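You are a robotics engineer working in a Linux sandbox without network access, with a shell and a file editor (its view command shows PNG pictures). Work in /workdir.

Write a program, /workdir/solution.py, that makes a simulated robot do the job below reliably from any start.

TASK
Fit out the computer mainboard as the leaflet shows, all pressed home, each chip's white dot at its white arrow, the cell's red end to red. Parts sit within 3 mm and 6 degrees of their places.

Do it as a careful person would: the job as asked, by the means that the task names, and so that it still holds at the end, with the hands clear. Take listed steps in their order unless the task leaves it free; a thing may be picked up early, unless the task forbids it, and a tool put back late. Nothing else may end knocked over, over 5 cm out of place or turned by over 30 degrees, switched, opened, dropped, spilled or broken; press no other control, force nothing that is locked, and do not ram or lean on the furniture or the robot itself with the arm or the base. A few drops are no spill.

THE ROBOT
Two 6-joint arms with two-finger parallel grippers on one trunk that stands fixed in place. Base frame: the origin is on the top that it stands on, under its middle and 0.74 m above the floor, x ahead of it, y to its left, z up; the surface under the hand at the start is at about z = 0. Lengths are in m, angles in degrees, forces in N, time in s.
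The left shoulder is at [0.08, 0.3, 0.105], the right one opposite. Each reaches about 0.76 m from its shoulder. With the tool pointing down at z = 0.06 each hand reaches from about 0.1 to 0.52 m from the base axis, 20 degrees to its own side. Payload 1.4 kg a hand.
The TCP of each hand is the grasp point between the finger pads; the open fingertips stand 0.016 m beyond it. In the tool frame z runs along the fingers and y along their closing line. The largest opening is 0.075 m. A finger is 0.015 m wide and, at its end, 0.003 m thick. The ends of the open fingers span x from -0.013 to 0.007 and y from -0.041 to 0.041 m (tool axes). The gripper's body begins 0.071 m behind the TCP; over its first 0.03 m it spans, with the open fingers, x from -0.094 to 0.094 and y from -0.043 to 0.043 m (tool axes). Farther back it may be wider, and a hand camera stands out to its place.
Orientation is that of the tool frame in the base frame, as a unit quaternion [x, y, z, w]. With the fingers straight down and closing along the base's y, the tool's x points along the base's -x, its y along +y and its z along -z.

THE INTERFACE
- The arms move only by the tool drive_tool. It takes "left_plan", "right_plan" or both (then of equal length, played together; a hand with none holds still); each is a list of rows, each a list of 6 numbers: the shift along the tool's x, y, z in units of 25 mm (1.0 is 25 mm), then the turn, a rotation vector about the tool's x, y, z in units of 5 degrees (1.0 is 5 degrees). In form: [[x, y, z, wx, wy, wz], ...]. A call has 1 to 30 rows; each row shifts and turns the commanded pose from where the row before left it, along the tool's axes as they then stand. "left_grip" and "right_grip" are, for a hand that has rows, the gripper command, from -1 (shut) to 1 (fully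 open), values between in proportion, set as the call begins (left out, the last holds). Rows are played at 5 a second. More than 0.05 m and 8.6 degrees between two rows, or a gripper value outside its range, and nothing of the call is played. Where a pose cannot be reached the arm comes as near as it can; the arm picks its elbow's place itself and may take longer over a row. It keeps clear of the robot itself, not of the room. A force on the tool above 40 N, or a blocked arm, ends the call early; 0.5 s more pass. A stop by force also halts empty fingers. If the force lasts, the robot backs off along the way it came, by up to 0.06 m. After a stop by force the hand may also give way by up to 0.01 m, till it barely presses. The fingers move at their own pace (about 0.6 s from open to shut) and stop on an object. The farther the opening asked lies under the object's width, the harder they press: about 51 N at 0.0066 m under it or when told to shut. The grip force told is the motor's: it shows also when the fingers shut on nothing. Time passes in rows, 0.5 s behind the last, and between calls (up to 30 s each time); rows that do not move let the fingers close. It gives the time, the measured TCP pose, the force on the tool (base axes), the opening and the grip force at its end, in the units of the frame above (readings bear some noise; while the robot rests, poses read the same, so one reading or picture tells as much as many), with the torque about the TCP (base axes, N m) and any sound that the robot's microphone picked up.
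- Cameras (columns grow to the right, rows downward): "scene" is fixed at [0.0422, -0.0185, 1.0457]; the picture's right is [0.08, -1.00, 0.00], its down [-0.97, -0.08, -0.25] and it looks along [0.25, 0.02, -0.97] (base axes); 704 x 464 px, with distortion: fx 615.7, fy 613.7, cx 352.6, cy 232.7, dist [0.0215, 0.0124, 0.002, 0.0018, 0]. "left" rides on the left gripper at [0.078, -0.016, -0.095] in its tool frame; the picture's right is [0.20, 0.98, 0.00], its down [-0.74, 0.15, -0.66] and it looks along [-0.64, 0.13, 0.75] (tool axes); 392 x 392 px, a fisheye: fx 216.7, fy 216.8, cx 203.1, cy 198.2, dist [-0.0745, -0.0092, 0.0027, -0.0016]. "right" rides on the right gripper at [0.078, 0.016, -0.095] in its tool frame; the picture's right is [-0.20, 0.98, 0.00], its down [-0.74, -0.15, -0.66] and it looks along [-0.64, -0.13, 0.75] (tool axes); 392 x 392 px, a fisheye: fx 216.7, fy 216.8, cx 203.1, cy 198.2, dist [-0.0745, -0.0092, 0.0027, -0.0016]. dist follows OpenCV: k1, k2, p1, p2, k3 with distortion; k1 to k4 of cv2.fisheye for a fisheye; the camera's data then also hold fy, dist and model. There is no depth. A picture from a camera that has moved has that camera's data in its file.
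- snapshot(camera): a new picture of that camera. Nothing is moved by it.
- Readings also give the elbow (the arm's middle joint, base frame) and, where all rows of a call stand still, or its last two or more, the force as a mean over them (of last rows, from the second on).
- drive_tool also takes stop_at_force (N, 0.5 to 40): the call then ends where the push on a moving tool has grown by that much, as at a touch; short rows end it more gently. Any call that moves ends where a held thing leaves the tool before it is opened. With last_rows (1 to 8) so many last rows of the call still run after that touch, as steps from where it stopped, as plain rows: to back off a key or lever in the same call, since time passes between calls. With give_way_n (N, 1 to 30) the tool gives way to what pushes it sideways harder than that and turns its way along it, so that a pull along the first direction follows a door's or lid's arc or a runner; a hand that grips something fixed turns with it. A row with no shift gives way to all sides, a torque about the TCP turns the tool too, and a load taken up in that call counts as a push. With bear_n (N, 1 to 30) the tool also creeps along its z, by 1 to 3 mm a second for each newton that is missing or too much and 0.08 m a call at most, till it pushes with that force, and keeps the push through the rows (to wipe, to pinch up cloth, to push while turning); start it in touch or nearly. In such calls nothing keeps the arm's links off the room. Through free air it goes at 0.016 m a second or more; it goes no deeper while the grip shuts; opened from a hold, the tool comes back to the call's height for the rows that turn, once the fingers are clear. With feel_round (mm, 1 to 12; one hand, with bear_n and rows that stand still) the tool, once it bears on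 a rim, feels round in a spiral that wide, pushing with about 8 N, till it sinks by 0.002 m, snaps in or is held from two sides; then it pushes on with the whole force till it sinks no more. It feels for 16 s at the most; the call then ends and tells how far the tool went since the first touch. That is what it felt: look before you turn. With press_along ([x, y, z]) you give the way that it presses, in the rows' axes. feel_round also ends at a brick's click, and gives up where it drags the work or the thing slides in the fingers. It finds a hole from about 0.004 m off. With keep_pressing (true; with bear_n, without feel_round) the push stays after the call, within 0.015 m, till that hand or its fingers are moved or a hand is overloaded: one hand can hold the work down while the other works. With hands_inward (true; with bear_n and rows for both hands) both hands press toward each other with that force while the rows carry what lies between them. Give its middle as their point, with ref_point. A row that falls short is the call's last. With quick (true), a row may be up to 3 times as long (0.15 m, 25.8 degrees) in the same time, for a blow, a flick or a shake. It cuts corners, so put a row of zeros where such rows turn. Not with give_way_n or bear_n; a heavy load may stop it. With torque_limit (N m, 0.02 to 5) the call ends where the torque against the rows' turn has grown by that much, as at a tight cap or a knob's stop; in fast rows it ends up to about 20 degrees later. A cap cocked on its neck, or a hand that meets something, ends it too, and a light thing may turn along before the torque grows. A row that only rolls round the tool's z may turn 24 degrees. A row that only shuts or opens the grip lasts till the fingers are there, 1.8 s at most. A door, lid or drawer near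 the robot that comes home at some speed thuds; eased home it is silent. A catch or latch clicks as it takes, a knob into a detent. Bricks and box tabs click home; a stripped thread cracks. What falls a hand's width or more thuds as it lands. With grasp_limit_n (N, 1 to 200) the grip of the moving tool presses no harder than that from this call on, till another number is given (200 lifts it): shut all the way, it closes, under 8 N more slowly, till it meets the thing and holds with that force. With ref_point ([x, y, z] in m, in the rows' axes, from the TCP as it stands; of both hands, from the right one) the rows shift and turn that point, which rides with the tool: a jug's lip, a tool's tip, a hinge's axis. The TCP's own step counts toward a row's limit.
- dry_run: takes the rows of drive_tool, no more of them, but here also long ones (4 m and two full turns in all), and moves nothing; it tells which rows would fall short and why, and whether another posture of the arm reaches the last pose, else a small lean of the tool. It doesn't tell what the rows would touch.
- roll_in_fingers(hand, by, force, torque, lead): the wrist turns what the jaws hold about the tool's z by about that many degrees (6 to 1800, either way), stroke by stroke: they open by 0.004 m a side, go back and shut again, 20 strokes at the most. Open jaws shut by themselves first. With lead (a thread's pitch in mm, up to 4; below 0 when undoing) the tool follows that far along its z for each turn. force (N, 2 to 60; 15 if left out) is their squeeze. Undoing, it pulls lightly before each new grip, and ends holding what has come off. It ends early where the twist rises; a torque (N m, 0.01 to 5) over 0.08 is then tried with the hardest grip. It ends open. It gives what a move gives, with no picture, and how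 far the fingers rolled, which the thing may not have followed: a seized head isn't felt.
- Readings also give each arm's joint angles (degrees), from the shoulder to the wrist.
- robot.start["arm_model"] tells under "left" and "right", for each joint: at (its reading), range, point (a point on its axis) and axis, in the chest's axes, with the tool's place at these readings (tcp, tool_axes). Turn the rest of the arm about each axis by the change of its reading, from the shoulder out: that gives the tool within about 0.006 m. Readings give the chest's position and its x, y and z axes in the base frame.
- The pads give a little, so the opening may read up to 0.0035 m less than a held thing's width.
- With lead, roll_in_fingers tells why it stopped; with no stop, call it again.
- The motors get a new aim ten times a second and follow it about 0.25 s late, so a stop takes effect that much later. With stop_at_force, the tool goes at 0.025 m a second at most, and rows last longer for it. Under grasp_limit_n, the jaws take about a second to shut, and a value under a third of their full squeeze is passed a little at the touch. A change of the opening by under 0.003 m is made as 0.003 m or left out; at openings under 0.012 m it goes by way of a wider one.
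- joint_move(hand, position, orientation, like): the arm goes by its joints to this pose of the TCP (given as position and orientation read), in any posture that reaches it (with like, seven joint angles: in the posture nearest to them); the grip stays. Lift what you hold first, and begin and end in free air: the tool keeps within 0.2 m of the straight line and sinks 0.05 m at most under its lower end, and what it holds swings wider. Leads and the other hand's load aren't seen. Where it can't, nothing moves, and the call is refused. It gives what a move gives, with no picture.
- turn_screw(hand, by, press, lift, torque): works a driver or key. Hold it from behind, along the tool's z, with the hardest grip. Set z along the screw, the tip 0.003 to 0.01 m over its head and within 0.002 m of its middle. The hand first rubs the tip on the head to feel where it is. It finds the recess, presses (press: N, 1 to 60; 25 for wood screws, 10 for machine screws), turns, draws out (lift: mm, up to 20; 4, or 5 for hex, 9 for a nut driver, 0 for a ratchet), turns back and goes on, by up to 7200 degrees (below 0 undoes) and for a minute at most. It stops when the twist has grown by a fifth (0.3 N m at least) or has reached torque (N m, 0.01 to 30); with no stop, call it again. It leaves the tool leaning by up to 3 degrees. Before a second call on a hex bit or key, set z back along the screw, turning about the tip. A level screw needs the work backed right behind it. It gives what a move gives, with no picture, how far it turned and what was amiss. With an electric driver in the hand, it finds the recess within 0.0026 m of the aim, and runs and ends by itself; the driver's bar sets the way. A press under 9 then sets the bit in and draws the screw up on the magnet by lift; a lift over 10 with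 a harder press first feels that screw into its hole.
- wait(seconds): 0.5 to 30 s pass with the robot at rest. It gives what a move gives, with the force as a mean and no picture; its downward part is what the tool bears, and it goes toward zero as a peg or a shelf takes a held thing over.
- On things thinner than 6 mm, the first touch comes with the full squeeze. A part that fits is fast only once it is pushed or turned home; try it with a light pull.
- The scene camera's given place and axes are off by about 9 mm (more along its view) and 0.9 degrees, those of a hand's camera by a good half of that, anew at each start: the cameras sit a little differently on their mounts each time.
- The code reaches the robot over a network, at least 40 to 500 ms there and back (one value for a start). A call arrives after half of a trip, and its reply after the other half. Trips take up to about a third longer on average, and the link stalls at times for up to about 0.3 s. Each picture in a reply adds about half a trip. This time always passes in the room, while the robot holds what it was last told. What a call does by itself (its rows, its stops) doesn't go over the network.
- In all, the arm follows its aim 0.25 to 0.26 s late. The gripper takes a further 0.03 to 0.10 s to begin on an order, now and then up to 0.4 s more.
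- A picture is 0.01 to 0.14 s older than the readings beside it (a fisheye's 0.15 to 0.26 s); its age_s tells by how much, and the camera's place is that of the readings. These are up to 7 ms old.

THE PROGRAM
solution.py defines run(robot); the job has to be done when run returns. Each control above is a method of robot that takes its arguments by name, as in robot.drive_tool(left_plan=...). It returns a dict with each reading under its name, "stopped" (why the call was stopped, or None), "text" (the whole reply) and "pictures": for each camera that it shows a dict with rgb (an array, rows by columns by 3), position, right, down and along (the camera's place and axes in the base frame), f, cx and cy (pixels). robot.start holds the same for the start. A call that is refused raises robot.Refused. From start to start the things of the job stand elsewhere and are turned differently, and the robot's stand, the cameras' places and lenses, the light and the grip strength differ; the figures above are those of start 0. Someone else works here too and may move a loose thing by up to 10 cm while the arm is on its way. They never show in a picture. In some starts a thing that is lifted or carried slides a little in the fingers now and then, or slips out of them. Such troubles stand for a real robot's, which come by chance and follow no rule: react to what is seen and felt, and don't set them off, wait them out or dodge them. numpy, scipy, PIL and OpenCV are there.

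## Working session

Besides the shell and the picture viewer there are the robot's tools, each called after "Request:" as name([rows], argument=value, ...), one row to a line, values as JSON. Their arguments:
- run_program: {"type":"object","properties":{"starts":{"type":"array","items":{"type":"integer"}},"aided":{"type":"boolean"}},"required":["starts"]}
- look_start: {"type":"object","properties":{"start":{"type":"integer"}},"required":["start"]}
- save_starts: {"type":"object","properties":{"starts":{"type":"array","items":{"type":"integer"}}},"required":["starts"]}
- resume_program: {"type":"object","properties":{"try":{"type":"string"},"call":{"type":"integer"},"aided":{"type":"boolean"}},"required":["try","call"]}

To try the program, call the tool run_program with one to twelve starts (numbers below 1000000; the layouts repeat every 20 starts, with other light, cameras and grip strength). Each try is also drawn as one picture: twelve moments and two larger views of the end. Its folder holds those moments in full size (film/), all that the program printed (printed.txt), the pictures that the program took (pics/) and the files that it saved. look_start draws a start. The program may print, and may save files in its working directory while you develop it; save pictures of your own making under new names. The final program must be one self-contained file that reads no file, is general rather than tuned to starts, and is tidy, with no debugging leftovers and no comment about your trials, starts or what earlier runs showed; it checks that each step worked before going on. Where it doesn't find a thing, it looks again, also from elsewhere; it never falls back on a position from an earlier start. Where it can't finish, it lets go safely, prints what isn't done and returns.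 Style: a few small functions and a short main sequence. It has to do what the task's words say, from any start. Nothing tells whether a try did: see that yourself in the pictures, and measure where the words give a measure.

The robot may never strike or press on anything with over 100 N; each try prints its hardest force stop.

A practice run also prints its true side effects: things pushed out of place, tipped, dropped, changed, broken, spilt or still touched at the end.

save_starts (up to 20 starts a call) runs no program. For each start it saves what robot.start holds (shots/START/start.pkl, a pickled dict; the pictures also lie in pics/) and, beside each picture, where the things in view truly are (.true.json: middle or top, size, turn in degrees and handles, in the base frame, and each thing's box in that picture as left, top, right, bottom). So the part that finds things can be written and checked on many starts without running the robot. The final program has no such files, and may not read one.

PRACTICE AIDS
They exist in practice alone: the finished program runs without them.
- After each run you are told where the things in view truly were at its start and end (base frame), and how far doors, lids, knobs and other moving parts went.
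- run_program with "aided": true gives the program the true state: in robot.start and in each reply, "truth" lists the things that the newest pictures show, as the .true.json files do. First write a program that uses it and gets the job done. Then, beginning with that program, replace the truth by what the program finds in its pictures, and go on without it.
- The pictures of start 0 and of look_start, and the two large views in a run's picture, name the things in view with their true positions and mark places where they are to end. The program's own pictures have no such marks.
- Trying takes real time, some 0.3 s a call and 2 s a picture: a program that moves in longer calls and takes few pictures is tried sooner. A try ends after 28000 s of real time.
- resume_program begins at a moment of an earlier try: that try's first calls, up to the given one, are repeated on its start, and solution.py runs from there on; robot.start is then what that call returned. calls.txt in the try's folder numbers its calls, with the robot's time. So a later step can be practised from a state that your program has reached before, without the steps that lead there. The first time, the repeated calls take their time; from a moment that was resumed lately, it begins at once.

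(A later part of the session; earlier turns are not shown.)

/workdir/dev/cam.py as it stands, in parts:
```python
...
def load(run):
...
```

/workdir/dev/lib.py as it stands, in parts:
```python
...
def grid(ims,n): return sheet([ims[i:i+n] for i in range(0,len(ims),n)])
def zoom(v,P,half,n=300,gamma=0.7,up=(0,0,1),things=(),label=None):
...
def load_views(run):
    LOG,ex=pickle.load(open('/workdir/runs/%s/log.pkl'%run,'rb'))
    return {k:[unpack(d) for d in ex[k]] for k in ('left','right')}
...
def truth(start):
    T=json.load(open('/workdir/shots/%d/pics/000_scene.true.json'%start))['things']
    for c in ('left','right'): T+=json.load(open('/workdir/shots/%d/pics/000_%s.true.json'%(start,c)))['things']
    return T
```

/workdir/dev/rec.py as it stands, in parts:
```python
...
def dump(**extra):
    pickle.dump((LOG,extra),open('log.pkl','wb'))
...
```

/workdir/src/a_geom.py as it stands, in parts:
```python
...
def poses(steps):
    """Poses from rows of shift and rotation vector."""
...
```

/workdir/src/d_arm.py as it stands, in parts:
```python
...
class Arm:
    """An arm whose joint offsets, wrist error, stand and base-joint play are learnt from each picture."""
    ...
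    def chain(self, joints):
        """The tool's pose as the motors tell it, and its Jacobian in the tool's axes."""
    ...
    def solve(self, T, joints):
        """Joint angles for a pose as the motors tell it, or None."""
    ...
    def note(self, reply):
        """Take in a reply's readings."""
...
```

View /workdir/runs/007_start3/film.png

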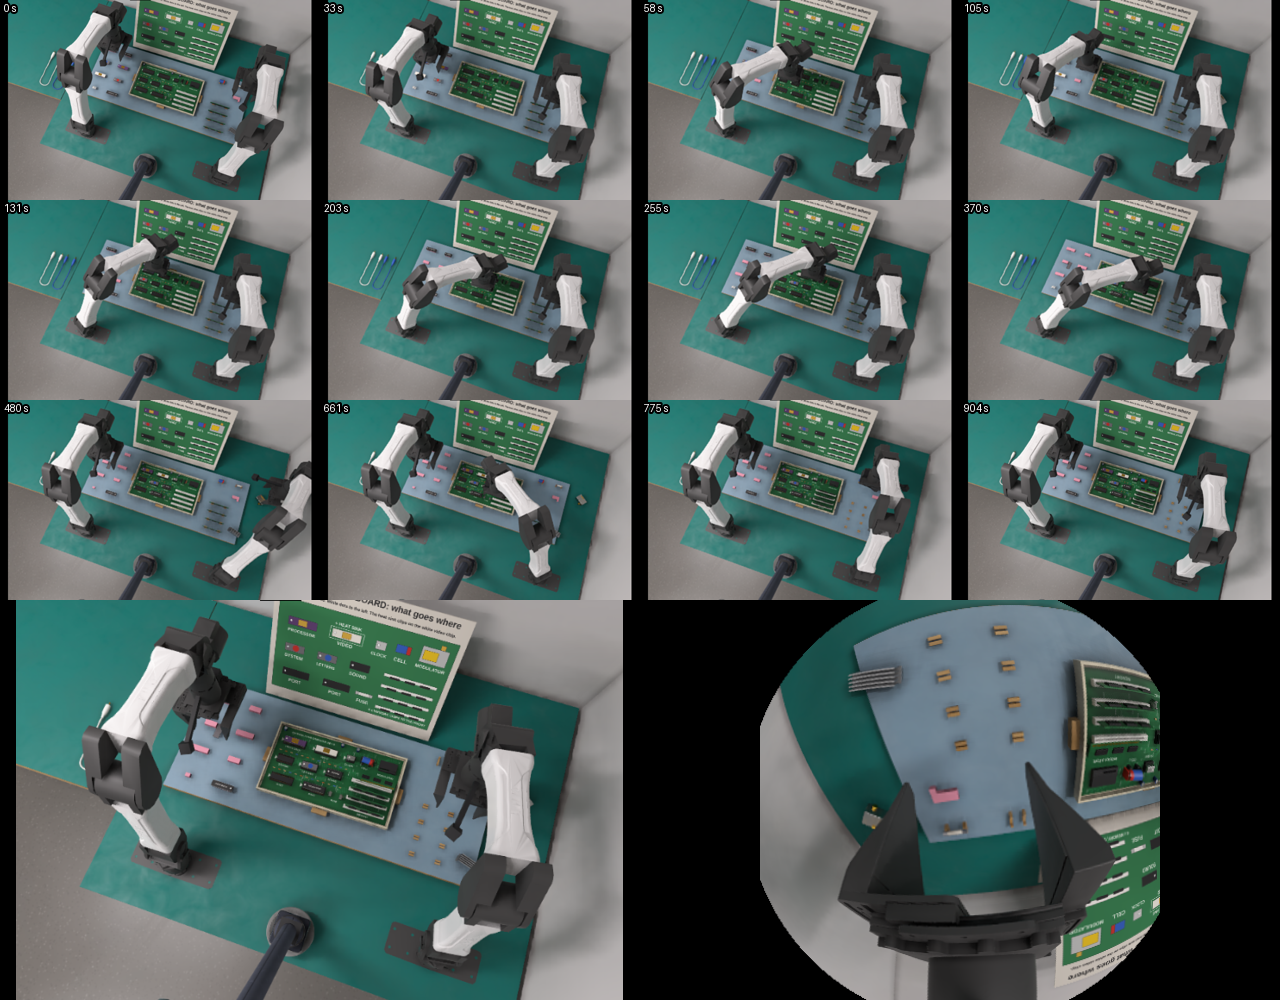

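```bash
cd /workdir && cat > tmp/t1.py <<'E'
exec(open('/workdir/dev/lib.py').read())
for run in ('007_start3','007_start7'):
    LOG,ex=pickle.load(open('/workdir/runs/%s/log.pkl'%run,'rb'))
    last={}
    print(run)
    for i,(n,kw,r) in enumerate(LOG):
        for t in r.get('truth',[]) or []:
            key=(t['name'],round(t['centre'][0]*50),round(t['centre'][1]*30)) if t['name'] in('port chip','memory module') else t['name']
            c=np.round(np.array(t['centre'])*1000,1)
            if key not in last or abs(last[key]-c).max()>0.9:
                if c[2]<42 and key in last and (run=='007_start3' or i<115): print(i,t['name'],c,t.get('size'),t.get('turn'))
                last[key]=c
print(LOG[30][2]['truth'][0])
E
python tmp/t1.py | cut -c1-200 | head -120
```

```text
007_start3
26 red-spot program chip [323. 258.  25.] [0.037, 0.016, 0.008] None
32 red-spot program chip [363. 141.  41.] [0.037, 0.016, 0.008] None
34 red-spot program chip [362. 142.  39.] [0.037, 0.016, 0.008] None
35 red-spot program chip [362. 142.  38.] [0.037, 0.016, 0.008] None
37 red-spot program chip [362. 141.  37.] [0.037, 0.016, 0.008] None
38 red-spot program chip [363. 142.  37.] [0.037, 0.016, 0.008] None
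39 red-spot program chip [363. 142.  34.] [0.037, 0.016, 0.008] None
42 red-spot program chip [363. 142.  35.] [0.037, 0.016, 0.008] None
43 red-spot program chip [364. 142.  35.] [0.037, 0.016, 0.008] None
45 red-spot program chip [363. 142.  35.] [0.037, 0.016, 0.008] None
59 processor chip [394. 259.  25.] [0.052, 0.016, 0.008] None
65 processor chip [411. 135.  40.] [0.052, 0.016, 0.008] None
66 processor chip [411. 135.  39.] [0.052, 0.016, 0.008] None
67 processor chip [413. 133.  39.] [0.052, 0.016, 0.008] None
71 processor chip [412. 134.  38.] [0.052, 0.016, 0.008] None
72 processor chip [413. 134.  37.] [0.052, 0.016, 0.008] None
75 processor chip [411. 134.  34.] [0.052, 0.016, 0.008] None
76 processor chip [411. 134.  35.] [0.052, 0.016, 0.008] None
88 blue-spot program chip [392. 346.  25.] [0.037, 0.016, 0.008] None
94 blue-spot program chip [361.  82.  40.] [0.037, 0.016, 0.008] None
95 blue-spot program chip [362.  81.  40.] [0.037, 0.016, 0.008] None
96 blue-spot program chip [362.  81.  39.] [0.037, 0.016, 0.008] None
97 blue-spot program chip [362.  82.  39.] [0.037, 0.016, 0.008] None
98 blue-spot program chip [363.  82.  38.] [0.037, 0.016, 0.008] None
100 blue-spot program chip [364.  83.  38.] [0.037, 0.016, 0.008] None
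101 blue-spot program chip [363.  82.  33.] [0.037, 0.016, 0.008] None
109 processor chip [412. 139.  35.] [0.052, 0.016, 0.008] None
109 video chip [324. 358.  24.] [0.052, 0.016, 0.008] None
109 clock crystal [254. 351.  24.] [0.019, 0.012, 0.008] None
109 red-spot program chip [383. 327.  18.] [0.037, 0.016, 0.008] None
109 blue-spot program chip [364.  87.  33.] [0.037, 0.016, 0.008] None
109 sound chip [464. 262.  24.] [0.037, 0.016, 0.008] None
109 port chip [464. 350.  24.] [0.052, 0.016, 0.008] None
109 port chip [254. 262.  24.] [0.052, 0.016, 0.008] None
109 clock cell [ 478. -205.   27.] [0.025, 0.014, 0.014] None
109 ceramic fuse [ 482. -290.   26.] [0.032, 0.006, 0.006] None
109 memory module [ 243. -224.   24.] [0.089, 0.004, 0.021] None
109 memory module [ 282. -224.   24.] [0.089, 0.004, 0.021] None
109 memory module [ 321. -224.   24.] [0.089, 0.004, 0.021] None
109 memory module [ 360. -224.   24.] [0.089, 0.004, 0.021] None
109 heat sink [ 264. -321.   21.] [0.057, 0.019, 0.018] None
124 video chip [408.  66.  37.] [0.052, 0.016, 0.008] None
125 video chip [409.  65.  37.] [0.052, 0.016, 0.008] None
126 video chip [410.  64.  37.] [0.052, 0.016, 0.008] None
128 video chip [412.  62.  35.] [0.052, 0.016, 0.008] None
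131 video chip [412.  61.  35.] [0.052, 0.016, 0.008] None
135 video chip [412.  62.  34.] [0.052, 0.016, 0.008] None
137 video chip [412.  61.  33.] [0.052, 0.016, 0.008] None
159 port chip [316.  59.  40.] [0.052, 0.016, 0.008] None
161 port chip [316.  59.  39.] [0.052, 0.016, 0.008] None
162 port chip [316.  58.  36.] [0.052, 0.016, 0.008] None
165 port chip [316.  58.  35.] [0.052, 0.016, 0.008] None
166 port chip [316.  59.  35.] [0.052, 0.016, 0.008] None
175 sound chip [464. 262.  25.] [0.037, 0.016, 0.008] None
181 sound chip [363.  24.  37.] [0.037, 0.016, 0.008] None
182 sound chip [363.  24.  39.] [0.037, 0.016, 0.008] None
185 sound chip [364.  23.  41.] [0.037, 0.016, 0.008] None
186 sound chip [364.  22.  41.] [0.037, 0.016, 0.008] None
187 sound chip [363.  24.  39.] [0.037, 0.016, 0.008] None
188 sound chip [364.  23.  41.] [0.037, 0.016, 0.008] None
189 sound chip [365.  22.  36.] [0.037, 0.016, 0.008] None
192 port chip [316.  60.  35.] [0.052, 0.016, 0.008] None
196 port chip [316.  62.  35.] [0.052, 0.016, 0.008] None
197 sound chip [364.  22.  36.] [0.037, 0.016, 0.008] None
200 sound chip [364.  22.  35.] [0.037, 0.016, 0.008] None
201 sound chip [364.  21.  36.] [0.037, 0.016, 0.008] None
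203 sound chip [364.  23.  35.] [0.037, 0.016, 0.008] None
219 clock crystal [255. 351.  25.] [0.019, 0.012, 0.008] None
223 clock crystal [412.   4.  37.] [0.019, 0.012, 0.008] None
223 sound chip [364.  24.  35.] [0.037, 0.016, 0.008] None
225 sound chip [364.  25.  35.] [0.037, 0.016, 0.008] None
226 clock crystal [412.  -2.  39.] [0.019, 0.012, 0.008] None
228 clock crystal [410.   0.  39.] [0.019, 0.012, 0.008] None
229 clock crystal [411.  -1.  39.] [0.019, 0.012, 0.008] None
231 clock crystal [411.   1.  38.] [0.019, 0.012, 0.008] None
231 sound chip [364.  26.  35.] [0.037, 0.016, 0.008] None
232 clock crystal [412.   1.  39.] [0.019, 0.012, 0.008] None
232 sound chip [364.  28.  35.] [0.037, 0.016, 0.008] None
234 clock crystal [412.   1.  41.] [0.019, 0.012, 0.008] None
236 clock crystal [412.   1.  34.] [0.019, 0.012, 0.008] None
236 sound chip [364.  27.  35.] [0.037, 0.016, 0.008] None
239 clock crystal [412.   1.  35.] [0.019, 0.012, 0.008] None
286 memory module [ 361. -224.   25.] [0.089, 0.004, 0.021] None
291 computer mainboard [364.  31.  27.] [0.314, 0.178, 0.027] None
303 memory module [ 321. -225.   24.] [0.089, 0.004, 0.021] None
303 memory module [363. -64.  41.] [0.089, 0.004, 0.021] None
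319 memory module [ 322. -224.   25.] [0.089, 0.004, 0.021] None
333 memory module [ 243. -225.   24.] [0.089, 0.004, 0.021] None
343 memory module [ 282. -225.   24.] [0.089, 0.004, 0.021] None
344 memory module [341. -63.  38.] [0.089, 0.004, 0.021] None
345 memory module [341. -63.  39.] [0.089, 0.004, 0.021] None
363 memory module [ 283. -224.   25.] [0.089, 0.004, 0.021] None
379 memory module [319. -64.  39.] [0.089, 0.004, 0.021] None
379 heat sink [ 264. -322.   21.] [0.057, 0.019, 0.018] None
394 memory module [ 244. -224.   25.] [0.089, 0.004, 0.021] None
402 memory module [296. -64.  38.] [0.089, 0.004, 0.021] None
405 memory module [297. -64.  39.] [0.089, 0.004, 0.021] None
409 processor chip [411. 139.  35.] [0.052, 0.016, 0.008] None
409 clock crystal [413.   1.  35.] [0.019, 0.012, 0.008] None
409 red-spot program chip [383. 326.  18.] [0.037, 0.016, 0.008] None
409 blue-spot program chip [364.  86.  33.] [0.037, 0.016, 0.008] None
409 sound chip [365.  26.  35.] [0.037, 0.016, 0.008] None
409 port chip [316.  59.  35.] [0.052, 0.016, 0.008] None
409 clock cell [ 479. -205.   27.] [0.025, 0.014, 0.014] None
409 memory module [299. -67.  39.] [0.089, 0.004, 0.021] None
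409 memory module [321. -66.  39.] [0.089, 0.004, 0.021] None
409 memory module [343. -65.  39.] [0.089, 0.004, 0.021] None
409 heat sink [ 265. -323.   21.] [0.057, 0.019, 0.018] None
410 ceramic fuse [ 483. -290.   26.] [0.032, 0.006, 0.006] None
417 processor chip [411. 138.  35.] [0.052, 0.016, 0.008] None
417 port chip [317.  59.  35.] [0.052, 0.016, 0.008] None
417 clock cell [ 479. -206.   27.] [0.025, 0.014, 0.014] None
417 memory module [321. -67.  39.] [0.089, 0.004, 0.021] None
420 memory module [344. -65.  39.] [0.089, 0.004, 0.021] None
421 memory module [300. -67.  39.] [0.089, 0.004, 0.021] None
422 clock cell [ 480. -206.   27.] [0.025, 0.014, 0.014] None
422 memory module [322. -67.  39.] [0.089, 0.004, 0.021] None
423 clock crystal [414.   1.  35.] [0.019, 0.012, 0.008] None
423 clock cell [ 480. -205.   27.] [0.025, 0.014, 0.014] None
```

```bash
cd /workdir && cat > tmp/t2.py <<'E'
exec(open('/workdir/dev/lib.py').read())
def extra_text(r):
    return ' | '.join(l for l in r['text'].split('\n') if not l.startswith(('time','left_','right_','chest','left joints','right joints')))
LOG,ex=pickle.load(open('/workdir/runs/007_start3/log.pkl','rb'))
for i in list(range(406,425))+list(range(447,464)):
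    n,kw,r=LOG[i]
    if n=='snapshot': print(i,'snap'); continue
    p=np.array(kw['right_plan']); print(i,len(p),(p.sum(0)*[25,25,25,5,5,5]).round(1),np.array(r['right_position'])*1000,r['right_ft_force'],r['right_joint angles'],r['right_opening'],extra_text(r)[:150])
E
python tmp/t2.py | cut -c1-330
```

```text
406 3 [ -0.2  -1.1 -25.    0.    0.    0. ] [299.7 -66.7  44.7] [-4.1, -3.9, 4.2] [49.4, 23.2, 0.0, 95.0, 62.2, 90.6, -40.6] 0.0129 
407 snap
408 3 [ -0.1  -0.4 -15.    0.    0.    0. ] [299.9 -67.   53. ] [-3.4, -4.2, 0.0] [49.2, 23.2, 0.0, 93.1, 64.5, 90.1, -40.8] 0.0129 
409 12 [ 222.6 -182.6   12.7   -3.2    0.5    0.1] [ 465.7 -276.1   33.6] [-5.8, 3.1, 0.6] [9.0, 41.2, 0.0, 69.9, 76.8, 88.7, -81.3] 0.0177 
410 snap
411 4 [-0.6 -1.2 31.   0.   0.   0. ] [ 464.8 -277.7   29.9] [2.0, 4.7, 13.7] [8.9, 40.0, 0.0, 72.6, 74.2, 89.0, -81.1] 0.0175 
412 snap
413 2 [ 12.7 -15.2 -15.9   5.    0.7  -0. ] [ 465.7 -281.4   30.1] [-5.1, 4.9, 7.7] [8.5, 38.9, 0.0, 74.2, 72.8, 89.2, -82.3] 0.0173 
414 2 [  9.1 -14.4 -15.2   4.1   0.8   0.7] [ 466.2 -284.2   30.6] [-5.3, 8.0, 6.5] [7.8, 38.6, 0.0, 74.6, 72.3, 88.7, -82.5] 0.017 
415 2 [  6.  -14.1 -14.5   3.6   1.3   0.4] [ 466.7 -284.7   31. ] [-7.1, 7.6, 0.6] [7.7, 38.5, 0.0, 74.5, 72.3, 88.4, -82.5] 0.017 
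416 2 [  5.5 -13.9 -10.    3.6   1.6   0.2] [ 467.4 -284.7   31.3] [-9.4, 7.2, -2.0] [7.7, 38.5, 0.0, 74.5, 72.2, 88.5, -82.4] 0.0168 
417 2 [  5.5 -13.3  -9.7   3.4   1.6   0.2] [ 459.3 -280.7   31.2] [-1.0, 0.6, -0.5] [7.9, 38.5, 0.0, 74.6, 73.9, 87.2, -82.1] 0.0177 stops so far: 1 | stopped in row 2 (right hand): the arm was blocked (hand on something outside); the commanded pose is now the measured one
418 2 [  8.3 -20.9 -11.4   5.3   2.7  -0.3] [ 465.9 -284.5   33.3] [-5.4, 0.5, -2.4] [8.0, 38.5, 0.0, 74.2, 72.9, 89.2, -82.2] 0.0177 stops so far: 1
419 2 [  4.4 -14.8  -7.8   3.6   0.9   0. ] [ 466.6 -285.    33.8] [-8.3, 1.3, -4.3] [8.0, 38.5, 0.0, 74.2, 72.8, 89.3, -82.2] 0.0175 stops so far: 1
420 2 [  4.2 -14.2  -7.2   3.6   0.8   0. ] [ 467.5 -285.8   34.9] [-6.2, 3.8, -3.2] [8.0, 38.4, 0.0, 74.0, 72.9, 89.7, -82.3] 0.0173 stops so far: 1
421 2 [  3.3 -13.4  -5.9   3.3   0.4   0.3] [ 468.5 -286.6   36.6] [2.3, 4.3, -2.8] [8.0, 38.4, 0.0, 73.7, 73.0, 89.9, -82.3] 0.017 stops so far: 1
422 5 [0. 0. 0. 0. 0. 0.] [ 477.9 -288.2   36.9] [-5.3, 2.0, -4.0] [7.7, 38.3, 0.0, 73.6, 70.9, 90.3, -82.7] 0.0 stops so far: 1
423 4 [ -0.1   0.5 -32.    0.    0.    0. ] [ 518.5 -298.1   96.1] [-2.2, -0.2, -0.1] [7.3, 34.4, 0.0, 67.8, 68.4, 94.5, -83.2] 0.0 stops so far: 1
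424 snap
447 12 [ 222.4 -152.9  -42.4    0.6   -8.2    0.5] [ 481.8 -207.4   88. ] [-3.3, -0.3, -1.6] [15.5, 40.3, 0.0, 57.6, 81.9, 83.5, -75.1] 0.0269 stops so far: 1
448 snap
449 4 [ 4.  -1.3 31.2  0.6 -0.3  0.4] [ 483.6 -207.4   58.7] [1.0, 1.5, 0.7] [15.3, 40.2, 0.0, 64.4, 75.0, 83.2, -75.0] 0.0269 stops so far: 1
450 snap
451 2 [ 3.9  3.2 13.8 -0.1 -0.6  0.3] [ 479.  -210.1   39. ] [3.1, 1.0, 0.2] [14.8, 39.9, 0.0, 69.4, 70.9, 82.5, -75.0] 0.0269 stops so far: 1
452 2 [-1.6 -1.3 -5.3  0.5  0.1 -0.2] [ 479.8 -210.1   43.8] [0.5, -0.5, -1.1] [14.8, 39.5, 0.0, 69.0, 71.3, 82.5, -75.0] 0.0269 stops so far: 1
453 2 [-0.3 -0.6  3.5  0.1  0.2 -0.2] [ 481.6 -209.    43.8] [0.9, -0.5, -0.4] [15.0, 39.5, 0.0, 69.0, 70.8, 82.8, -75.0] 0.0269 stops so far: 1
454 2 [-0.4  1.5  3.5 -0.3 -0.1 -0. ] [ 480.4 -208.8   39.7] [3.5, -0.2, 0.8] [15.1, 39.4, 0.0, 70.0, 70.0, 82.8, -74.9] 0.0269 stops so far: 1
455 2 [-0.9  0.3 -0.6 -0.3  0.  -0.1] [ 478.8 -208.2   39.4] [-2.1, -1.1, -0.5] [15.1, 39.5, 0.0, 70.0, 70.3, 82.5, -75.0] 0.0269 stops so far: 1
456 2 [-0.5 -1.2 -1.   0.2  0.2 -0.1] [ 480.6 -207.9   42.5] [-1.9, -0.3, -0.7] [15.1, 39.5, 0.0, 69.2, 70.7, 82.5, -75.0] 0.0269 stops so far: 1
457 2 [ 0.3  0.5  2.1 -0.2  0.2 -0.1] [ 481.  -207.5   41.3] [3.1, 0.5, 0.4] [15.2, 39.7, 0.0, 69.3, 70.6, 82.8, -75.0] 0.0269 stops so far: 1
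458 2 [ 0.3  1.   0.8 -0.1 -0.2  0. ] [ 479.6 -207.9   39. ] [6.6, 0.7, 1.3] [15.3, 39.6, 0.0, 69.9, 70.3, 82.9, -75.0] 0.0269 stops so far: 1
459 5 [0. 0. 0. 0. 0. 0.] [ 480.5 -207.7   38.7] [0.7, -0.5, -0.7] [15.2, 39.7, 0.0, 69.8, 70.0, 82.9, -75.0] 0.0198 stops so far: 1
460 4 [ -4.4  -0.1 -31.7   0.    0.    0. ] [ 480.2 -207.9   40.7] [-3.9, -2.1, -12.8] [15.2, 42.3, 0.0, 65.0, 74.7, 82.8, -75.1] 0.0198 stops so far: 1
461 snap
462 8 [-165.7   58.4    9.     0.4    0.5    0.2] [420.8 -45.6  83.2] [-2.3, -2.5, -1.4] [37.7, 44.4, 0.0, 51.6, 80.9, 84.6, -52.6] 0.0129 stops so far: 1
463 3 [ 0.9 -0.  10.  -0.   0.  -0. ] [420.7 -44.7  72.9] [1.0, 0.7, 1.1] [37.8, 44.3, 0.0, 54.3, 78.4, 84.6, -52.5] 0.0129 stops so far: 1
```

```bash
cd /workdir && cat > dev/joints.py <<'E'
exec(open('/workdir/dev/lib.py').read())
class Rb:
    def __init__(s,n): s.start=pickle.load(open('/workdir/shots/%d/start.pkl'%n,'rb'))
def table(run):
    n=int(run.split('start')[1]); LOG,ex=pickle.load(open('/workdir/runs/%s/log.pkl'%run,'rb')); out=[]
    A={s:Arm(Rb(n),s,[]) for s in ('left','right')}; ok={s:True for s in A}
    for i,(name,kw,r) in enumerate(LOG):
        if name!='drive_tool': continue
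        for s,a in A.items():
            if s+'_plan' not in kw: continue
            q0=a.joints; c0=a.solve(a.aim,q0)
            for row in kw[s+'_plan']: a.aim=a.aim@poses(np.array(row)*[25,25,25,5,5,5])
            a.note(r); c=a.solve(a.aim,a.joints)
            stop='measured one' in r['text'] or 'out of reach' in r['text']
            if 'bear_n' in kw: ok[s]=False
            if ok[s] and not stop and c is not None and c0 is not None:
                T,J=a.chain(a.joints); W=np.r_[a.force@T[:3,:3],np.array(r[s+'_moment'])@T[:3,:3]]
                tau=J[:3].T@W[:3]/1000/np.radians(1)+J[3:].T@W[3:]
                rest=sum(1 for row in kw[s+'_plan'] if not any(row))
                out.append(np.r_[i,s=='left',q0,a.joints,c0,c,tau,a.force,rest,len(kw[s+'_plan'])])
            if stop: a.aim=a.read; ok[s]=True
    return np.array(out)
if __name__=='__main__':
    D={run:table(run) for run in ('006_start0','006_start14','007_start3','007_start7','004_start18')}
    pickle.dump(D,open('/workdir/tmp/J.pkl','wb')); print({k:v.shape for k,v in D.items()})
E
python dev/joints.py; python -c "import matplotlib; print(matplotlib.__version__)"
```

```text
Traceback (most recent call last):
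  File "/workdir/dev/joints.py", line 24, in <module>
    D={run:table(run) for run in ('006_start0','006_start14','007_start3','007_start7','004_start18')}
           ~~~~~^^^^^
  File "/workdir/dev/joints.py", line 5, in table
    n=int(run.split('start')[1]); LOG,ex=pickle.load(open('/workdir/runs/%s/log.pkl'%run,'rb')); out=[]
                                  ^^^^^^
ValueError: too many values to unpack (expected 2)
Traceback (most recent call last):
  File "<string>", line 1, in <module>
    import matplotlib; print(matplotlib.__version__)
    ^^^^^^^^^^^^^^^^^
ModuleNotFoundError: No module named 'matplotlib'
```

```bash
cd /workdir && sed -i "s/,'004_start18')}/)}/" dev/joints.py && python dev/joints.py && cat >> dev/lib.py <<'E'
def plot(series,w=420,h=300,xr=None,yr=None,label=''):
    """series: list of (x,y,colour)."""
    im=np.full((h,w,3),255,np.uint8); X=np.concatenate([s[0] for s in series]); Y=np.concatenate([s[1] for s in series])
    xr=xr or (X.min(),X.max()); yr=yr or (Y.min(),Y.max())
    fx=lambda x:int(30+(x-xr[0])/(xr[1]-xr[0])*(w-40)); fy=lambda y:int(h-20-(y-yr[0])/(yr[1]-yr[0])*(h-35))
    for r,f,hor in ((xr,fx,0),(yr,fy,1)):
        st=10**np.floor(np.log10((r[1]-r[0])/3)); st*= 5 if (r[1]-r[0])/st>20 else 2 if (r[1]-r[0])/st>9 else 1
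        for t in np.arange(np.ceil(r[0]/st),r[1]/st+1e-9)*st:
            c=(120,120,120) if abs(t)<1e-9 else (225,225,225)
            if hor: cv2.line(im,(30,f(t)),(w,f(t)),c); cv2.putText(im,'%g'%round(t,4),(0,f(t)+4),0,.35,(0,0,0))
            else: cv2.line(im,(f(t),0),(f(t),h-20),c); cv2.putText(im,'%g'%round(t,4),(f(t)-8,h-6),0,.35,(0,0,0))
    for x,y,c in series:
        for a,b in zip(x,y):
            if xr[0]<=a<=xr[1] and yr[0]<=b<=yr[1]: cv2.circle(im,(fx(a),fy(b)),2,c,-1)
    cv2.putText(im,label,(35,12),0,.45,(0,0,200)); return im
COL=[(200,0,0),(0,150,0),(0,0,220),(0,160,200),(180,0,180),(90,90,90),(200,160,0),(0,0,0)]
E
cat > tmp/t3.py <<'E'
exec(open('/workdir/dev/lib.py').read())
D=pickle.load(open('/workdir/tmp/J.pkl','rb'))
ims=[];ims2=[]
for j in range(6):
    S=[];S2=[]
    for k,(run,d) in enumerate(D.items()):
        free=(abs(d[:,34])<3)&(abs(d[:,21]-d[:,9])<2.5)
        S.append(((d[:,8+j]-d[:,2+j])[free],(d[:,20+j]-d[:,8+j])[free],COL[k]))
        S2.append((d[:,20+j]-d[:,8+j],d[:,26+j],COL[k]))
    ims.append(plot(S,xr=(-3,3),yr=(-1.5,1.5),label='j%d lag vs moved'%(j+1))); ims2.append(plot(S2,label='j%d torque vs lag'%(j+1)))
cv2.imwrite('/workdir/tmp/j.png',grid(ims+ims2,3))
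E
python tmp/t3.py
```

```text
{'006_start0': (355, 37), '006_start14': (334, 37), '007_start3': (105, 37), '007_start7': (190, 37)}
```

View /workdir/tmp/j.png

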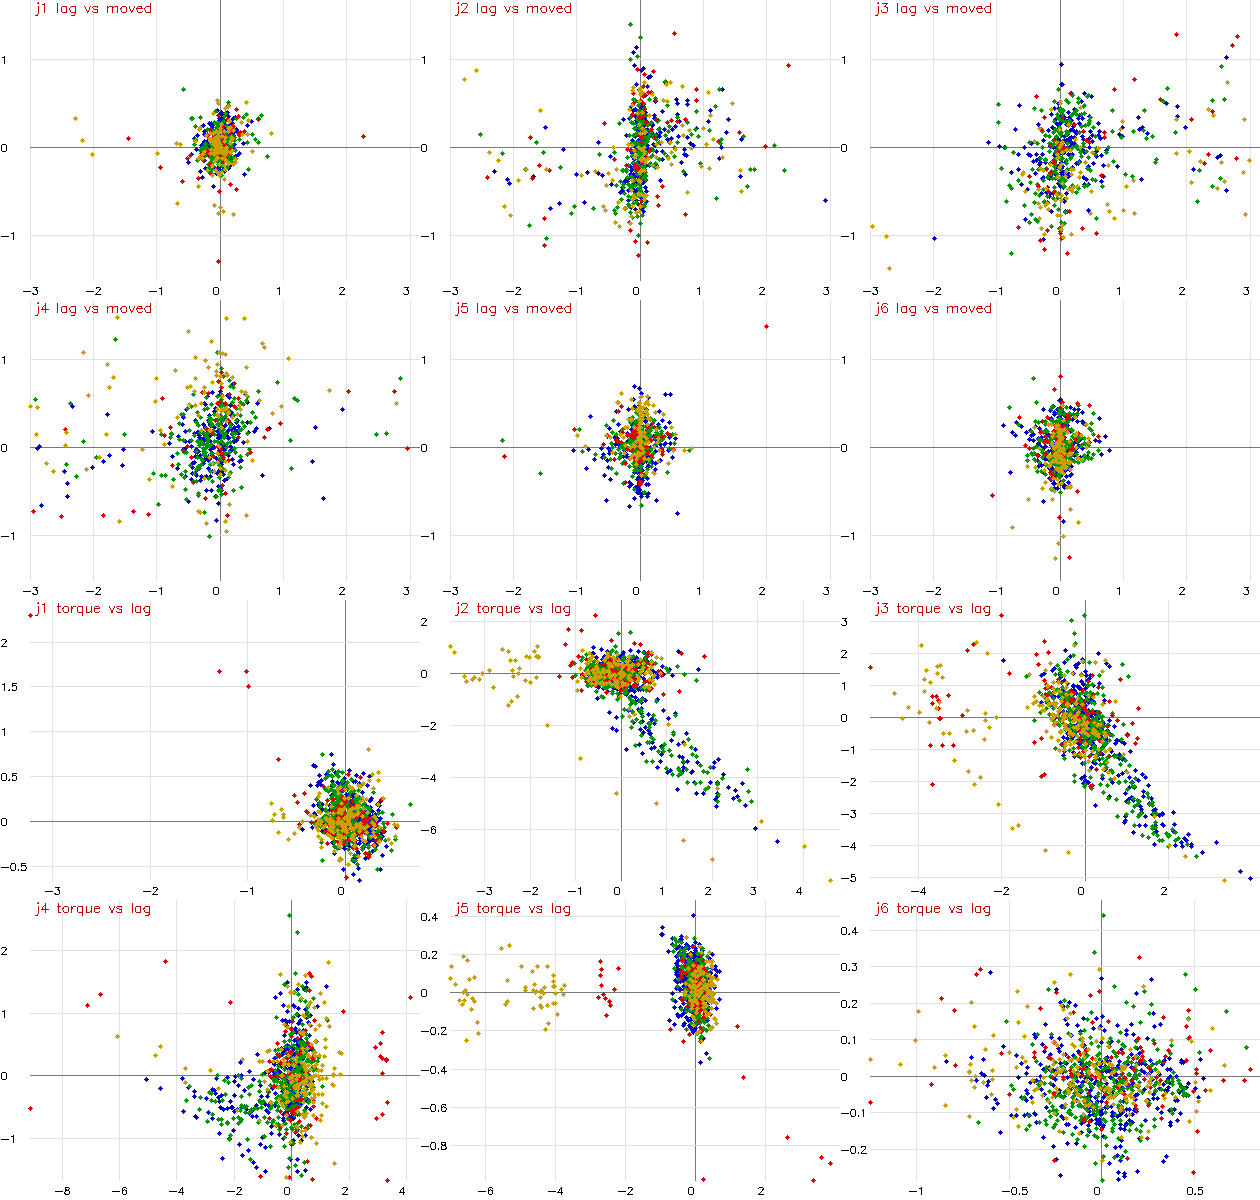

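```bash
cd /workdir && cat > tmp/t4.py <<'E'
exec(open('/workdir/dev/lib.py').read())
D=pickle.load(open('/workdir/tmp/J.pkl','rb'))
d=D['007_start3']
np.set_printoptions(precision=2,suppress=True,linewidth=250,formatter={'float':lambda x:'%5.2f'%x})
for r in d[8:75]:
    print('%3d'%r[0],'dc',r[20:26]-r[14:20],'dq',r[8:14]-r[2:8],'lag',r[20:26]-r[8:14],'tau',r[26:32],int(r[35]),int(r[36]))
E
python tmp/t4.py | cut -c1-230
```

```text
 16 dc [14.86 -9.49 15.95 -5.96 -0.24 -74.76] dq [14.47 -9.51 15.59 -5.71 -0.51 -74.45] lag [ 0.21 -0.22  0.28 -0.27  0.13 -0.17] tau [-0.35 -0.03 -0.20 -0.18  0.20  0.02] 2 16
 18 dc [ 0.36  1.64  5.55 -6.96  0.18 -0.02] dq [ 0.39  0.89  5.61 -6.82  0.35 -0.25] lag [ 0.18  0.53  0.22 -0.41 -0.04  0.06] tau [-0.12 -0.31 -0.12  0.21  0.13  0.02] 2 4
 20 dc [ 0.27  1.21  1.91 -2.88  0.01  0.14] dq [ 0.31  1.57  1.59 -2.51 -0.04  0.21] lag [ 0.14  0.17  0.55 -0.78  0.01 -0.01] tau [-0.15 -0.36 -0.28  0.08  0.16 -0.01] 1 2
 21 dc [-0.13 -0.05  0.97 -1.30  0.07 -0.12] dq [-0.10  0.15  0.86 -1.36 -0.06 -0.01] lag [ 0.11 -0.04  0.66 -0.72  0.14 -0.12] tau [-0.05 -0.00  0.07  0.10  0.03  0.02] 1 2
 22 dc [-0.16 -0.21  0.11  0.07  0.12 -0.18] dq [-0.19 -0.02  0.17  0.12  0.01 -0.20] lag [ 0.15 -0.23  0.61 -0.77  0.25 -0.10] tau [-0.08 -0.24 -1.01 -0.68  0.11 -0.12] 1 2
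 23 dc [-0.13 -0.19 -0.05 -0.05  0.12  0.02] dq [ 0.10 -0.22  0.37 -0.42  0.25  0.02] lag [-0.08 -0.20  0.18 -0.40  0.12 -0.10] tau [ 0.06  0.19  0.18 -0.01 -0.09  0.00] 1 2
 24 dc [-0.16  0.03 -0.43  0.37 -0.14 -0.02] dq [-0.20 -0.14 -0.11 -0.04 -0.16 -0.19] lag [-0.04 -0.04 -0.14  0.01  0.14  0.07] tau [ 0.35  0.06  0.01 -0.07 -0.26  0.01] 1 2
 25 dc [-0.04  0.17 -0.33  0.41  0.01  0.17] dq [-0.06 -0.00 -0.22  0.48  0.00  0.01] lag [-0.02  0.14 -0.25 -0.06  0.15  0.22] tau [ 0.09  0.35  0.76  0.38 -0.08  0.05] 1 2
 26 dc [-0.00  0.00 -0.00  0.00  0.00 -0.00] dq [ 0.01  0.03 -0.08  0.05 -0.00  0.01] lag [-0.03  0.11 -0.17 -0.11  0.15  0.21] tau [ 0.04  0.16  0.49  0.29 -0.08  0.08] 5 5
 27 dc [-0.34 -1.91 -5.52  7.44  0.00 -0.34] dq [-0.30 -1.59 -5.43  7.29  0.01 -0.31] lag [-0.07 -0.21 -0.26  0.04  0.14  0.17] tau [ 0.18  0.48  0.52  0.02 -0.20  0.02] 2 4
 29 dc [16.19 17.97 -23.41  5.36 -0.36 16.01] dq [16.05 17.35 -23.04  4.77 -0.20 16.07] lag [ 0.07  0.42 -0.63  0.63 -0.02  0.11] tau [-0.29  0.46  1.21  0.80  0.08  0.07] 2 7
 30 dc [ 0.26  0.61  3.30 -3.90 -0.00  0.02] dq [ 0.16  0.71  2.79 -3.51 -0.00  0.16] lag [ 0.17  0.31 -0.13  0.24 -0.02 -0.03] tau [-0.03 -0.46 -0.42 -0.03  0.03 -0.00] 2 3
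 32 dc [ 0.26  0.57  0.65 -0.85 -0.05  0.03] dq [ 0.20  0.59  0.46 -0.58 -0.02 -0.14] lag [ 0.23  0.29  0.06 -0.04 -0.05  0.13] tau [-0.38 -0.17 -0.12  0.03  0.25 -0.01] 1 2
 34 dc [-0.15  0.08  0.44 -0.53 -0.11 -0.13] dq [ 0.05  0.03  0.42 -0.46 -0.00  0.05] lag [ 0.04  0.34  0.08 -0.11 -0.16 -0.05] tau [-0.00 -0.46 -0.08  0.29  0.02  0.05] 1 2
 35 dc [-0.21  0.05  0.02 -0.08 -0.11 -0.20] dq [-0.05  0.10  0.04 -0.03  0.03  0.03] lag [-0.12  0.29  0.07 -0.16 -0.29 -0.28] tau [-0.14 -0.16  0.13  0.28  0.10  0.05] 1 2
 36 dc [-0.21 -0.05 -0.02 -0.05 -0.13 -0.23] dq [-0.14  0.06  0.05 -0.11  0.00 -0.14] lag [-0.19  0.18 -0.00 -0.10 -0.42 -0.36] tau [-0.25  0.16  0.50  0.35  0.10  0.05] 1 2
 37 dc [-0.19 -0.10 -0.08  0.06 -0.13 -0.09] dq [-0.27  0.03 -0.03  0.03 -0.58 -0.36] lag [-0.11  0.05 -0.06 -0.07  0.03 -0.10] tau [ 0.01  0.18  0.36  0.21 -0.04  0.02] 1 2
 38 dc [-0.01 -0.12 -0.07  0.05  0.45  0.27] dq [ 0.06  0.05 -0.15  0.13  0.36  0.06] lag [-0.17 -0.12  0.02 -0.15  0.12  0.11] tau [-0.04  0.06  0.25  0.21  0.04  0.01] 1 2
244 dc [-17.41 27.21 -29.69  2.54  0.67 -62.47] dq [-17.44 26.43 -28.48  2.03  0.49 -61.66] lag [-0.03  0.66 -1.11  0.63  0.13 -0.24] tau [-0.07  0.72  1.68  1.37 -0.18  0.23] 2 12
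246 dc [ 2.42 -13.05 21.21 -8.10  0.15 -42.39] dq [ 2.26 -12.08 19.98 -7.40  0.36 -42.38] lag [ 0.13 -0.32  0.12 -0.07 -0.08 -0.25] tau [ 0.11 -0.74 -2.14 -1.63  0.13 -0.23] 2 9
248 dc [-18.69  7.88 -12.44  4.46 -0.75 161.10] dq [-15.34  8.05 -12.83  3.64 -1.04 160.51] lag [-3.23 -0.48  0.52  0.75  0.21  0.33] tau [ 2.30 -0.16 -0.52 -0.49 -0.98  0.16] 2 30
250 dc [ 9.31 -12.19 17.61 -23.29 17.92 -22.79] dq [ 6.05 -11.80 17.95 -21.46 16.94 -21.78] lag [ 0.03 -0.87  0.18 -1.09  1.20 -0.68] tau [ 0.53 -0.64 -2.12 -1.60 -0.18  0.28] 2 8
252 dc [-0.57 -1.45  2.63 -7.34 -23.68 -56.91] dq [-0.46 -1.51  2.41 -8.24 -22.34 -57.22] lag [-0.09 -0.81  0.40 -0.18 -0.15 -0.36] tau [-0.01 -0.07 -0.73 -0.62  0.03 -0.01] 2 12
254 dc [-0.55  5.71 -9.89 21.41 -17.46 -60.55] dq [-0.51  4.63 -9.13 20.92 -17.38 -60.66] lag [-0.12  0.28 -0.36  0.31 -0.23 -0.25] tau [ 0.25  0.14  0.51  0.42 -0.07  0.09] 2 12
256 dc [25.77 -14.06 10.76 10.08 23.19 84.43] dq [25.33 -13.76 10.55  9.92 22.65 83.41] lag [ 0.33 -0.03 -0.14  0.46  0.31  0.77] tau [-0.15 -0.29 -1.10 -0.84  0.05 -0.01] 2 15
257 dc [-15.74 -11.26 24.62 -13.17  0.20 -15.96] dq [-15.33 -11.08 24.53 -12.65  0.53 -14.98] lag [-0.09 -0.21 -0.05 -0.06 -0.02 -0.21] tau [ 0.11 -0.21 -1.05 -0.72 -0.05 -0.00] 2 6
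259 dc [10.22 -4.68  4.94 -0.49 -0.15 -34.60] dq [ 9.92 -4.57  5.05 -0.79 -0.13 -34.89] lag [ 0.22 -0.33 -0.16  0.23 -0.04  0.09] tau [-0.07 -0.00 -0.35 -0.38  0.04 -0.03] 2 9
261 dc [ 7.07 -10.10  9.00  1.00  0.38 -38.29] dq [ 7.03 -9.80  8.47  0.96  0.11 -38.20] lag [ 0.25 -0.63  0.38  0.27  0.23 -0.00] tau [-0.04 -0.32 -1.13 -0.73  0.13 -0.15] 2 9
263 dc [-27.96 11.90 -10.87 -1.01 -0.29 107.04] dq [-27.75 11.44 -10.39 -0.88 -0.19 106.45] lag [ 0.05 -0.17 -0.10  0.14  0.13  0.59] tau [ 0.01 -0.25 -0.73 -0.40 -0.07  0.07] 2 23
265 dc [-8.08 -9.22  8.85 -0.11 -0.05 37.18] dq [-8.01 -9.35  8.86 -0.13  0.18 37.30] lag [-0.02 -0.04 -0.11  0.16 -0.09  0.47] tau [-0.14 -0.26 -1.24 -0.83 -0.05  0.18] 2 9
267 dc [18.57 -9.89  5.97 -10.85 20.18 -14.01] dq [18.55 -9.98  6.00 -10.71 19.98 -13.18] lag [-0.01  0.06 -0.15  0.02  0.11 -0.36] tau [-0.01 -0.30 -0.93 -0.55  0.04  0.06] 2 8
269 dc [-1.33 -2.81  2.55 -9.10 -22.96 -58.31] dq [-1.45 -2.41  2.08 -8.83 -22.56 -58.51] lag [ 0.11 -0.34  0.32 -0.25 -0.30 -0.16] tau [ 0.05 -0.28 -0.67 -0.31 -0.00  0.00] 2 12
271 dc [-1.27  5.10 -4.64 14.13 -19.97 -59.71] dq [-0.94  4.61 -3.76 13.56 -19.91 -59.72] lag [-0.23  0.15 -0.56  0.32 -0.36 -0.15] tau [ 0.39  0.35  1.09  0.64 -0.25  0.18] 2 12
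273 dc [18.68 30.81 -40.21 19.39 22.94 76.79] dq [18.26 30.64 -39.90 18.98 22.34 76.14] lag [ 0.19  0.32 -0.87  0.72  0.24  0.50] tau [-0.11  0.15  0.45  0.28  0.04 -0.04] 2 14
274 dc [ 9.67 -2.37  8.35 -6.23  0.23 -80.56] dq [ 9.55 -1.70  7.60 -5.65  0.20 -80.10] lag [ 0.31 -0.35 -0.12  0.14  0.28  0.04] tau [-0.01 -0.10 -0.63 -0.52 -0.00 -0.06] 2 16
276 dc [ 0.38  1.66  5.03 -6.60  0.22  0.38] dq [ 0.26  1.24  4.72 -6.46  0.27  0.10] lag [ 0.43  0.07  0.19  0.00  0.22  0.32] tau [-0.02 -0.51 -0.47 -0.04  0.03 -0.01] 2 4
278 dc [ 0.49  0.64  1.91 -2.24  0.24  0.41] dq [ 0.60  0.43  2.29 -2.45  0.23  0.61] lag [ 0.31  0.28 -0.19  0.21  0.23  0.13] tau [-0.21 -0.22 -0.27 -0.02  0.17 -0.05] 1 2
279 dc [-0.10  0.30 -0.49  0.23  0.03 -0.17] dq [ 0.03  0.26 -0.18  0.13  0.09  0.04] lag [ 0.18  0.32 -0.49  0.30  0.17 -0.08] tau [ 0.03  0.14  0.48  0.35 -0.06  0.07] 1 2
280 dc [-0.13  0.04 -0.32  0.11 -0.06 -0.21] dq [-0.15  0.23 -0.48  0.29 -0.09 -0.64] lag [ 0.20  0.12 -0.33  0.12  0.19  0.34] tau [ 0.00  0.39  0.56  0.20 -0.07  0.05] 1 2
281 dc [-0.11  0.02  0.82 -1.07  0.03  0.42] dq [ 0.11  0.16  0.22 -0.75 -0.04  0.27] lag [-0.02 -0.02  0.27 -0.20  0.27  0.49] tau [ 0.21 -0.64 -1.61 -0.92  0.11 -0.26] 1 2
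282 dc [-0.12 -0.12  0.56 -0.30  0.07  0.16] dq [-0.10  0.03  0.71 -0.52  0.34  0.40] lag [-0.04 -0.17  0.11  0.02 -0.01  0.26] tau [ 0.16 -0.28 -0.46 -0.19 -0.06 -0.03] 1 2
283 dc [-0.11 -0.12 -0.18  0.21 -0.28 -0.23] dq [-0.10 -0.07  0.18 -0.07 -0.36 -0.27] lag [-0.05 -0.22 -0.24  0.30  0.07  0.30] tau [-0.09  0.16  0.00 -0.10  0.03 -0.00] 1 2
284 dc [-0.09 -0.05 -0.35  0.28  0.08  0.04] dq [-0.08 -0.01 -0.08  0.09 -0.00  0.24] lag [-0.05 -0.26 -0.51  0.49  0.15  0.10] tau [ 0.08  0.08  0.06 -0.04 -0.05 -0.01] 1 2
285 dc [-0.05 -0.04 -0.27  0.19  0.08 -0.20] dq [-0.00 -0.04 -0.34  0.23  0.06 -0.00] lag [-0.10 -0.26 -0.44  0.46  0.17 -0.11] tau [-0.15  0.04  0.12  0.04  0.03  0.02] 1 2
286 dc [-0.00  0.00 -0.00  0.00 -0.00  0.00] dq [-0.07 -0.06 -0.16 -0.04  0.02 -0.23] lag [-0.04 -0.20 -0.28  0.50  0.16  0.12] tau [ 0.16  0.05  0.09  0.04 -0.07 -0.00] 5 5
287 dc [ 0.05 -1.48 -5.61  7.10 -0.00  0.05] dq [-0.07 -1.42 -5.36  7.04 -0.01 -0.07] lag [ 0.09 -0.26 -0.54  0.56  0.17  0.25] tau [ 0.18  0.46  0.51  0.07 -0.20  0.02] 2 4
289 dc [20.73 19.48 -30.62 11.21 -0.25 20.58] dq [20.78 18.60 -30.36 11.28  0.03 20.62] lag [ 0.04  0.62 -0.81  0.49 -0.12  0.21] tau [-0.19  0.39  0.96  0.73  0.02  0.04] 2 8
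290 dc [ 0.24  0.14  3.63 -3.78 -0.00  0.01] dq [ 0.04  0.14  3.39 -3.63 -0.12  0.20] lag [ 0.24  0.62 -0.56  0.34  0.00  0.02] tau [ 0.04 -0.67 -0.84 -0.38  0.06 -0.05] 2 3
292 dc [ 0.26  0.93  0.17 -0.69 -0.30  0.12] dq [ 0.33  0.90  0.58 -0.91  0.02  0.00] lag [ 0.17  0.66 -0.97  0.56 -0.32  0.14] tau [ 0.03 -0.57 -1.77 -1.37  0.14 -0.23] 1 2
293 dc [-0.06  0.13 -0.58  0.29 -0.31  0.12] dq [-0.01  0.25 -0.65  0.29 -0.23 -0.01] lag [ 0.11  0.54 -0.90  0.55 -0.40  0.26] tau [-0.30  0.22  0.68  0.54  0.11  0.02] 1 2
295 dc [-0.00 -0.03  0.32 -0.20  0.00  0.01] dq [ 0.04 -0.10  0.15 -0.28 -0.01  0.04] lag [ 0.07  0.61 -0.73  0.63 -0.38  0.23] tau [ 0.22 -0.30 -0.22 -0.02 -0.04 -0.01] 1 2
296 dc [-0.04  0.07  0.17  0.08  0.01 -0.03] dq [ 0.03  0.08  0.36  0.02  0.02  0.03] lag [ 0.01  0.60 -0.92  0.68 -0.39  0.17] tau [-0.62  0.80  1.04  0.46  0.17  0.05] 1 2
297 dc [-0.07  0.02 -0.22  0.06 -0.00 -0.06] dq [-0.09  0.05 -0.19  0.14  0.00 -0.09] lag [ 0.03  0.57 -0.94  0.60 -0.40  0.20] tau [-0.09  0.65  0.92  0.50 -0.03  0.10] 1 2
298 dc [-0.05 -0.04 -0.01 -0.08 -0.01  0.03] dq [ 0.00  0.00  0.00  0.00  0.00  0.00] lag [-0.02  0.54 -0.95  0.52 -0.41  0.22] tau [-0.25  0.43  0.72  0.45  0.08  0.07] 1 2
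299 dc [-0.05 -0.04 -0.01 -0.08 -0.01  0.03] dq [-0.20  0.07  0.01 -0.18 -0.23  0.04] lag [ 0.13  0.43 -0.98  0.62 -0.18  0.21] tau [ 0.08  1.13  2.39  1.63 -0.22  0.33] 1 2
300 dc [-0.01 -0.10 -0.04  0.11  0.22 -0.02] dq [ 0.10 -0.00  0.02 -0.02  0.11  0.02] lag [ 0.02  0.34 -1.03  0.74 -0.07  0.17] tau [ 0.25 -0.40 -0.65 -0.39 -0.06 -0.01] 1 2
301 dc [-0.03 -0.09 -0.06  0.13  0.11 -0.04] dq [-0.06 -0.12  0.11  0.02 -0.11 -0.06] lag [ 0.05  0.37 -1.21  0.85  0.15  0.19] tau [ 0.18 -0.15 -0.79 -0.68 -0.04 -0.09] 1 2
302 dc [-0.02  0.03 -0.16  0.10  0.22  0.02] dq [-0.12  0.19 -0.31  0.23  0.12 -0.04] lag [ 0.15  0.21 -1.05  0.73  0.25  0.25] tau [ 0.49 -0.30 -1.85 -1.65 -0.12 -0.17] 1 2
380 dc [ 0.00  0.00 -0.00  0.00 -0.00  0.00] dq [-0.04  0.08 -0.09  0.00 -0.11 -0.04] lag [ 0.04 -0.08  0.09 -0.00  0.11  0.04] tau [-0.01  0.39  1.13  0.76 -0.02  0.08] 4 4
382 dc [ 0.00  0.00 -0.00  0.00  0.00  0.00] dq [ 0.01  0.36 -0.25  0.01 -0.00  0.01] lag [ 0.04 -0.44  0.34 -0.01  0.12  0.04] tau [-0.00  0.34  0.95  0.62 -0.07  0.15] 4 4
383 dc [-0.00 -0.66 -4.79  5.45  0.00 -0.00] dq [-0.14 -0.16 -4.39  5.24 -0.02 -0.06] lag [ 0.17 -0.94 -0.06  0.20  0.14  0.09] tau [ 0.10  0.65  0.85  0.34 -0.09  0.07] 2 3
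385 dc [-0.00 -0.18 -3.15  3.34  0.00 -0.00] dq [ 0.04 -0.07 -3.19  3.26 -0.00  0.04] lag [ 0.13 -1.06 -0.02  0.28  0.14  0.05] tau [ 0.10  0.41  0.32 -0.01 -0.09  0.05] 2 3
386 dc [-14.45 -33.31 40.26 -5.14 -0.43 -14.45] dq [-13.80 -33.03 39.03 -4.46 -0.38 -13.48] lag [-0.52 -1.35  1.20 -0.40  0.08 -0.92] tau [ 0.29 -0.12 -0.81 -0.56 -0.15 -0.02] 2 8
388 dc [ 0.02  1.31  6.03 -7.50  0.07  0.13] dq [-0.01  0.72  6.23 -7.29 -0.07 -0.01] lag [-0.50 -0.76  1.01 -0.62  0.23 -0.79] tau [ 0.21 -0.29 -0.55 -0.17 -0.13  0.03] 2 4
390 dc [-0.47 -0.20  2.86 -3.06  0.19 -0.83] dq [-0.58  0.12  2.72 -2.95  0.01 -1.07] lag [-0.39 -1.08  1.15 -0.73  0.41 -0.54] tau [ 0.11 -0.16 -0.17  0.11 -0.11  0.06] 1 2
391 dc [ 0.18  0.07  0.80 -1.16  0.18  0.32] dq [ 0.26 -0.16  1.18 -1.13  0.44  0.27] lag [-0.47 -0.84  0.77 -0.76  0.16 -0.50] tau [-0.03 -0.03 -0.10 -0.01  0.03 -0.05] 1 2
392 dc [ 0.12  0.27 -0.39 -0.05 -0.25  0.06] dq [-0.14  0.02  0.03 -0.23 -0.27 -0.15] lag [-0.21 -0.60  0.34 -0.58  0.17 -0.29] tau [-0.11  0.16  0.17 -0.01  0.06  0.05] 1 2
```

```bash
cd /workdir && cat > tmp/t5.py <<'E'
exec(open('/workdir/dev/lib.py').read())
ims=[]
for run,st,sh in (('007_start3',3,0),('007_start7',7,0)):
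    V=load_views(run)['right']; tr={t['name']:np.array(t['centre'])*1000-[363,26,0] for t in truth(st)}
    for nm in ('modulator can',):
        vs=[v for v in V if v.tag==nm]
        print(run,nm,len(vs),tr[nm])
        for v in vs[:6]: ims.append(zoom(v,tr[nm]+([0,54,0] if st==7 else 0),38,320))
cv2.imwrite('/workdir/tmp/m.png',grid(ims,4))
E
python tmp/t5.py
```

```text
007_start3 modulator can 6 [  88. -427.   12.]
007_start7 modulator can 8 [-100. -347.   23.]
```

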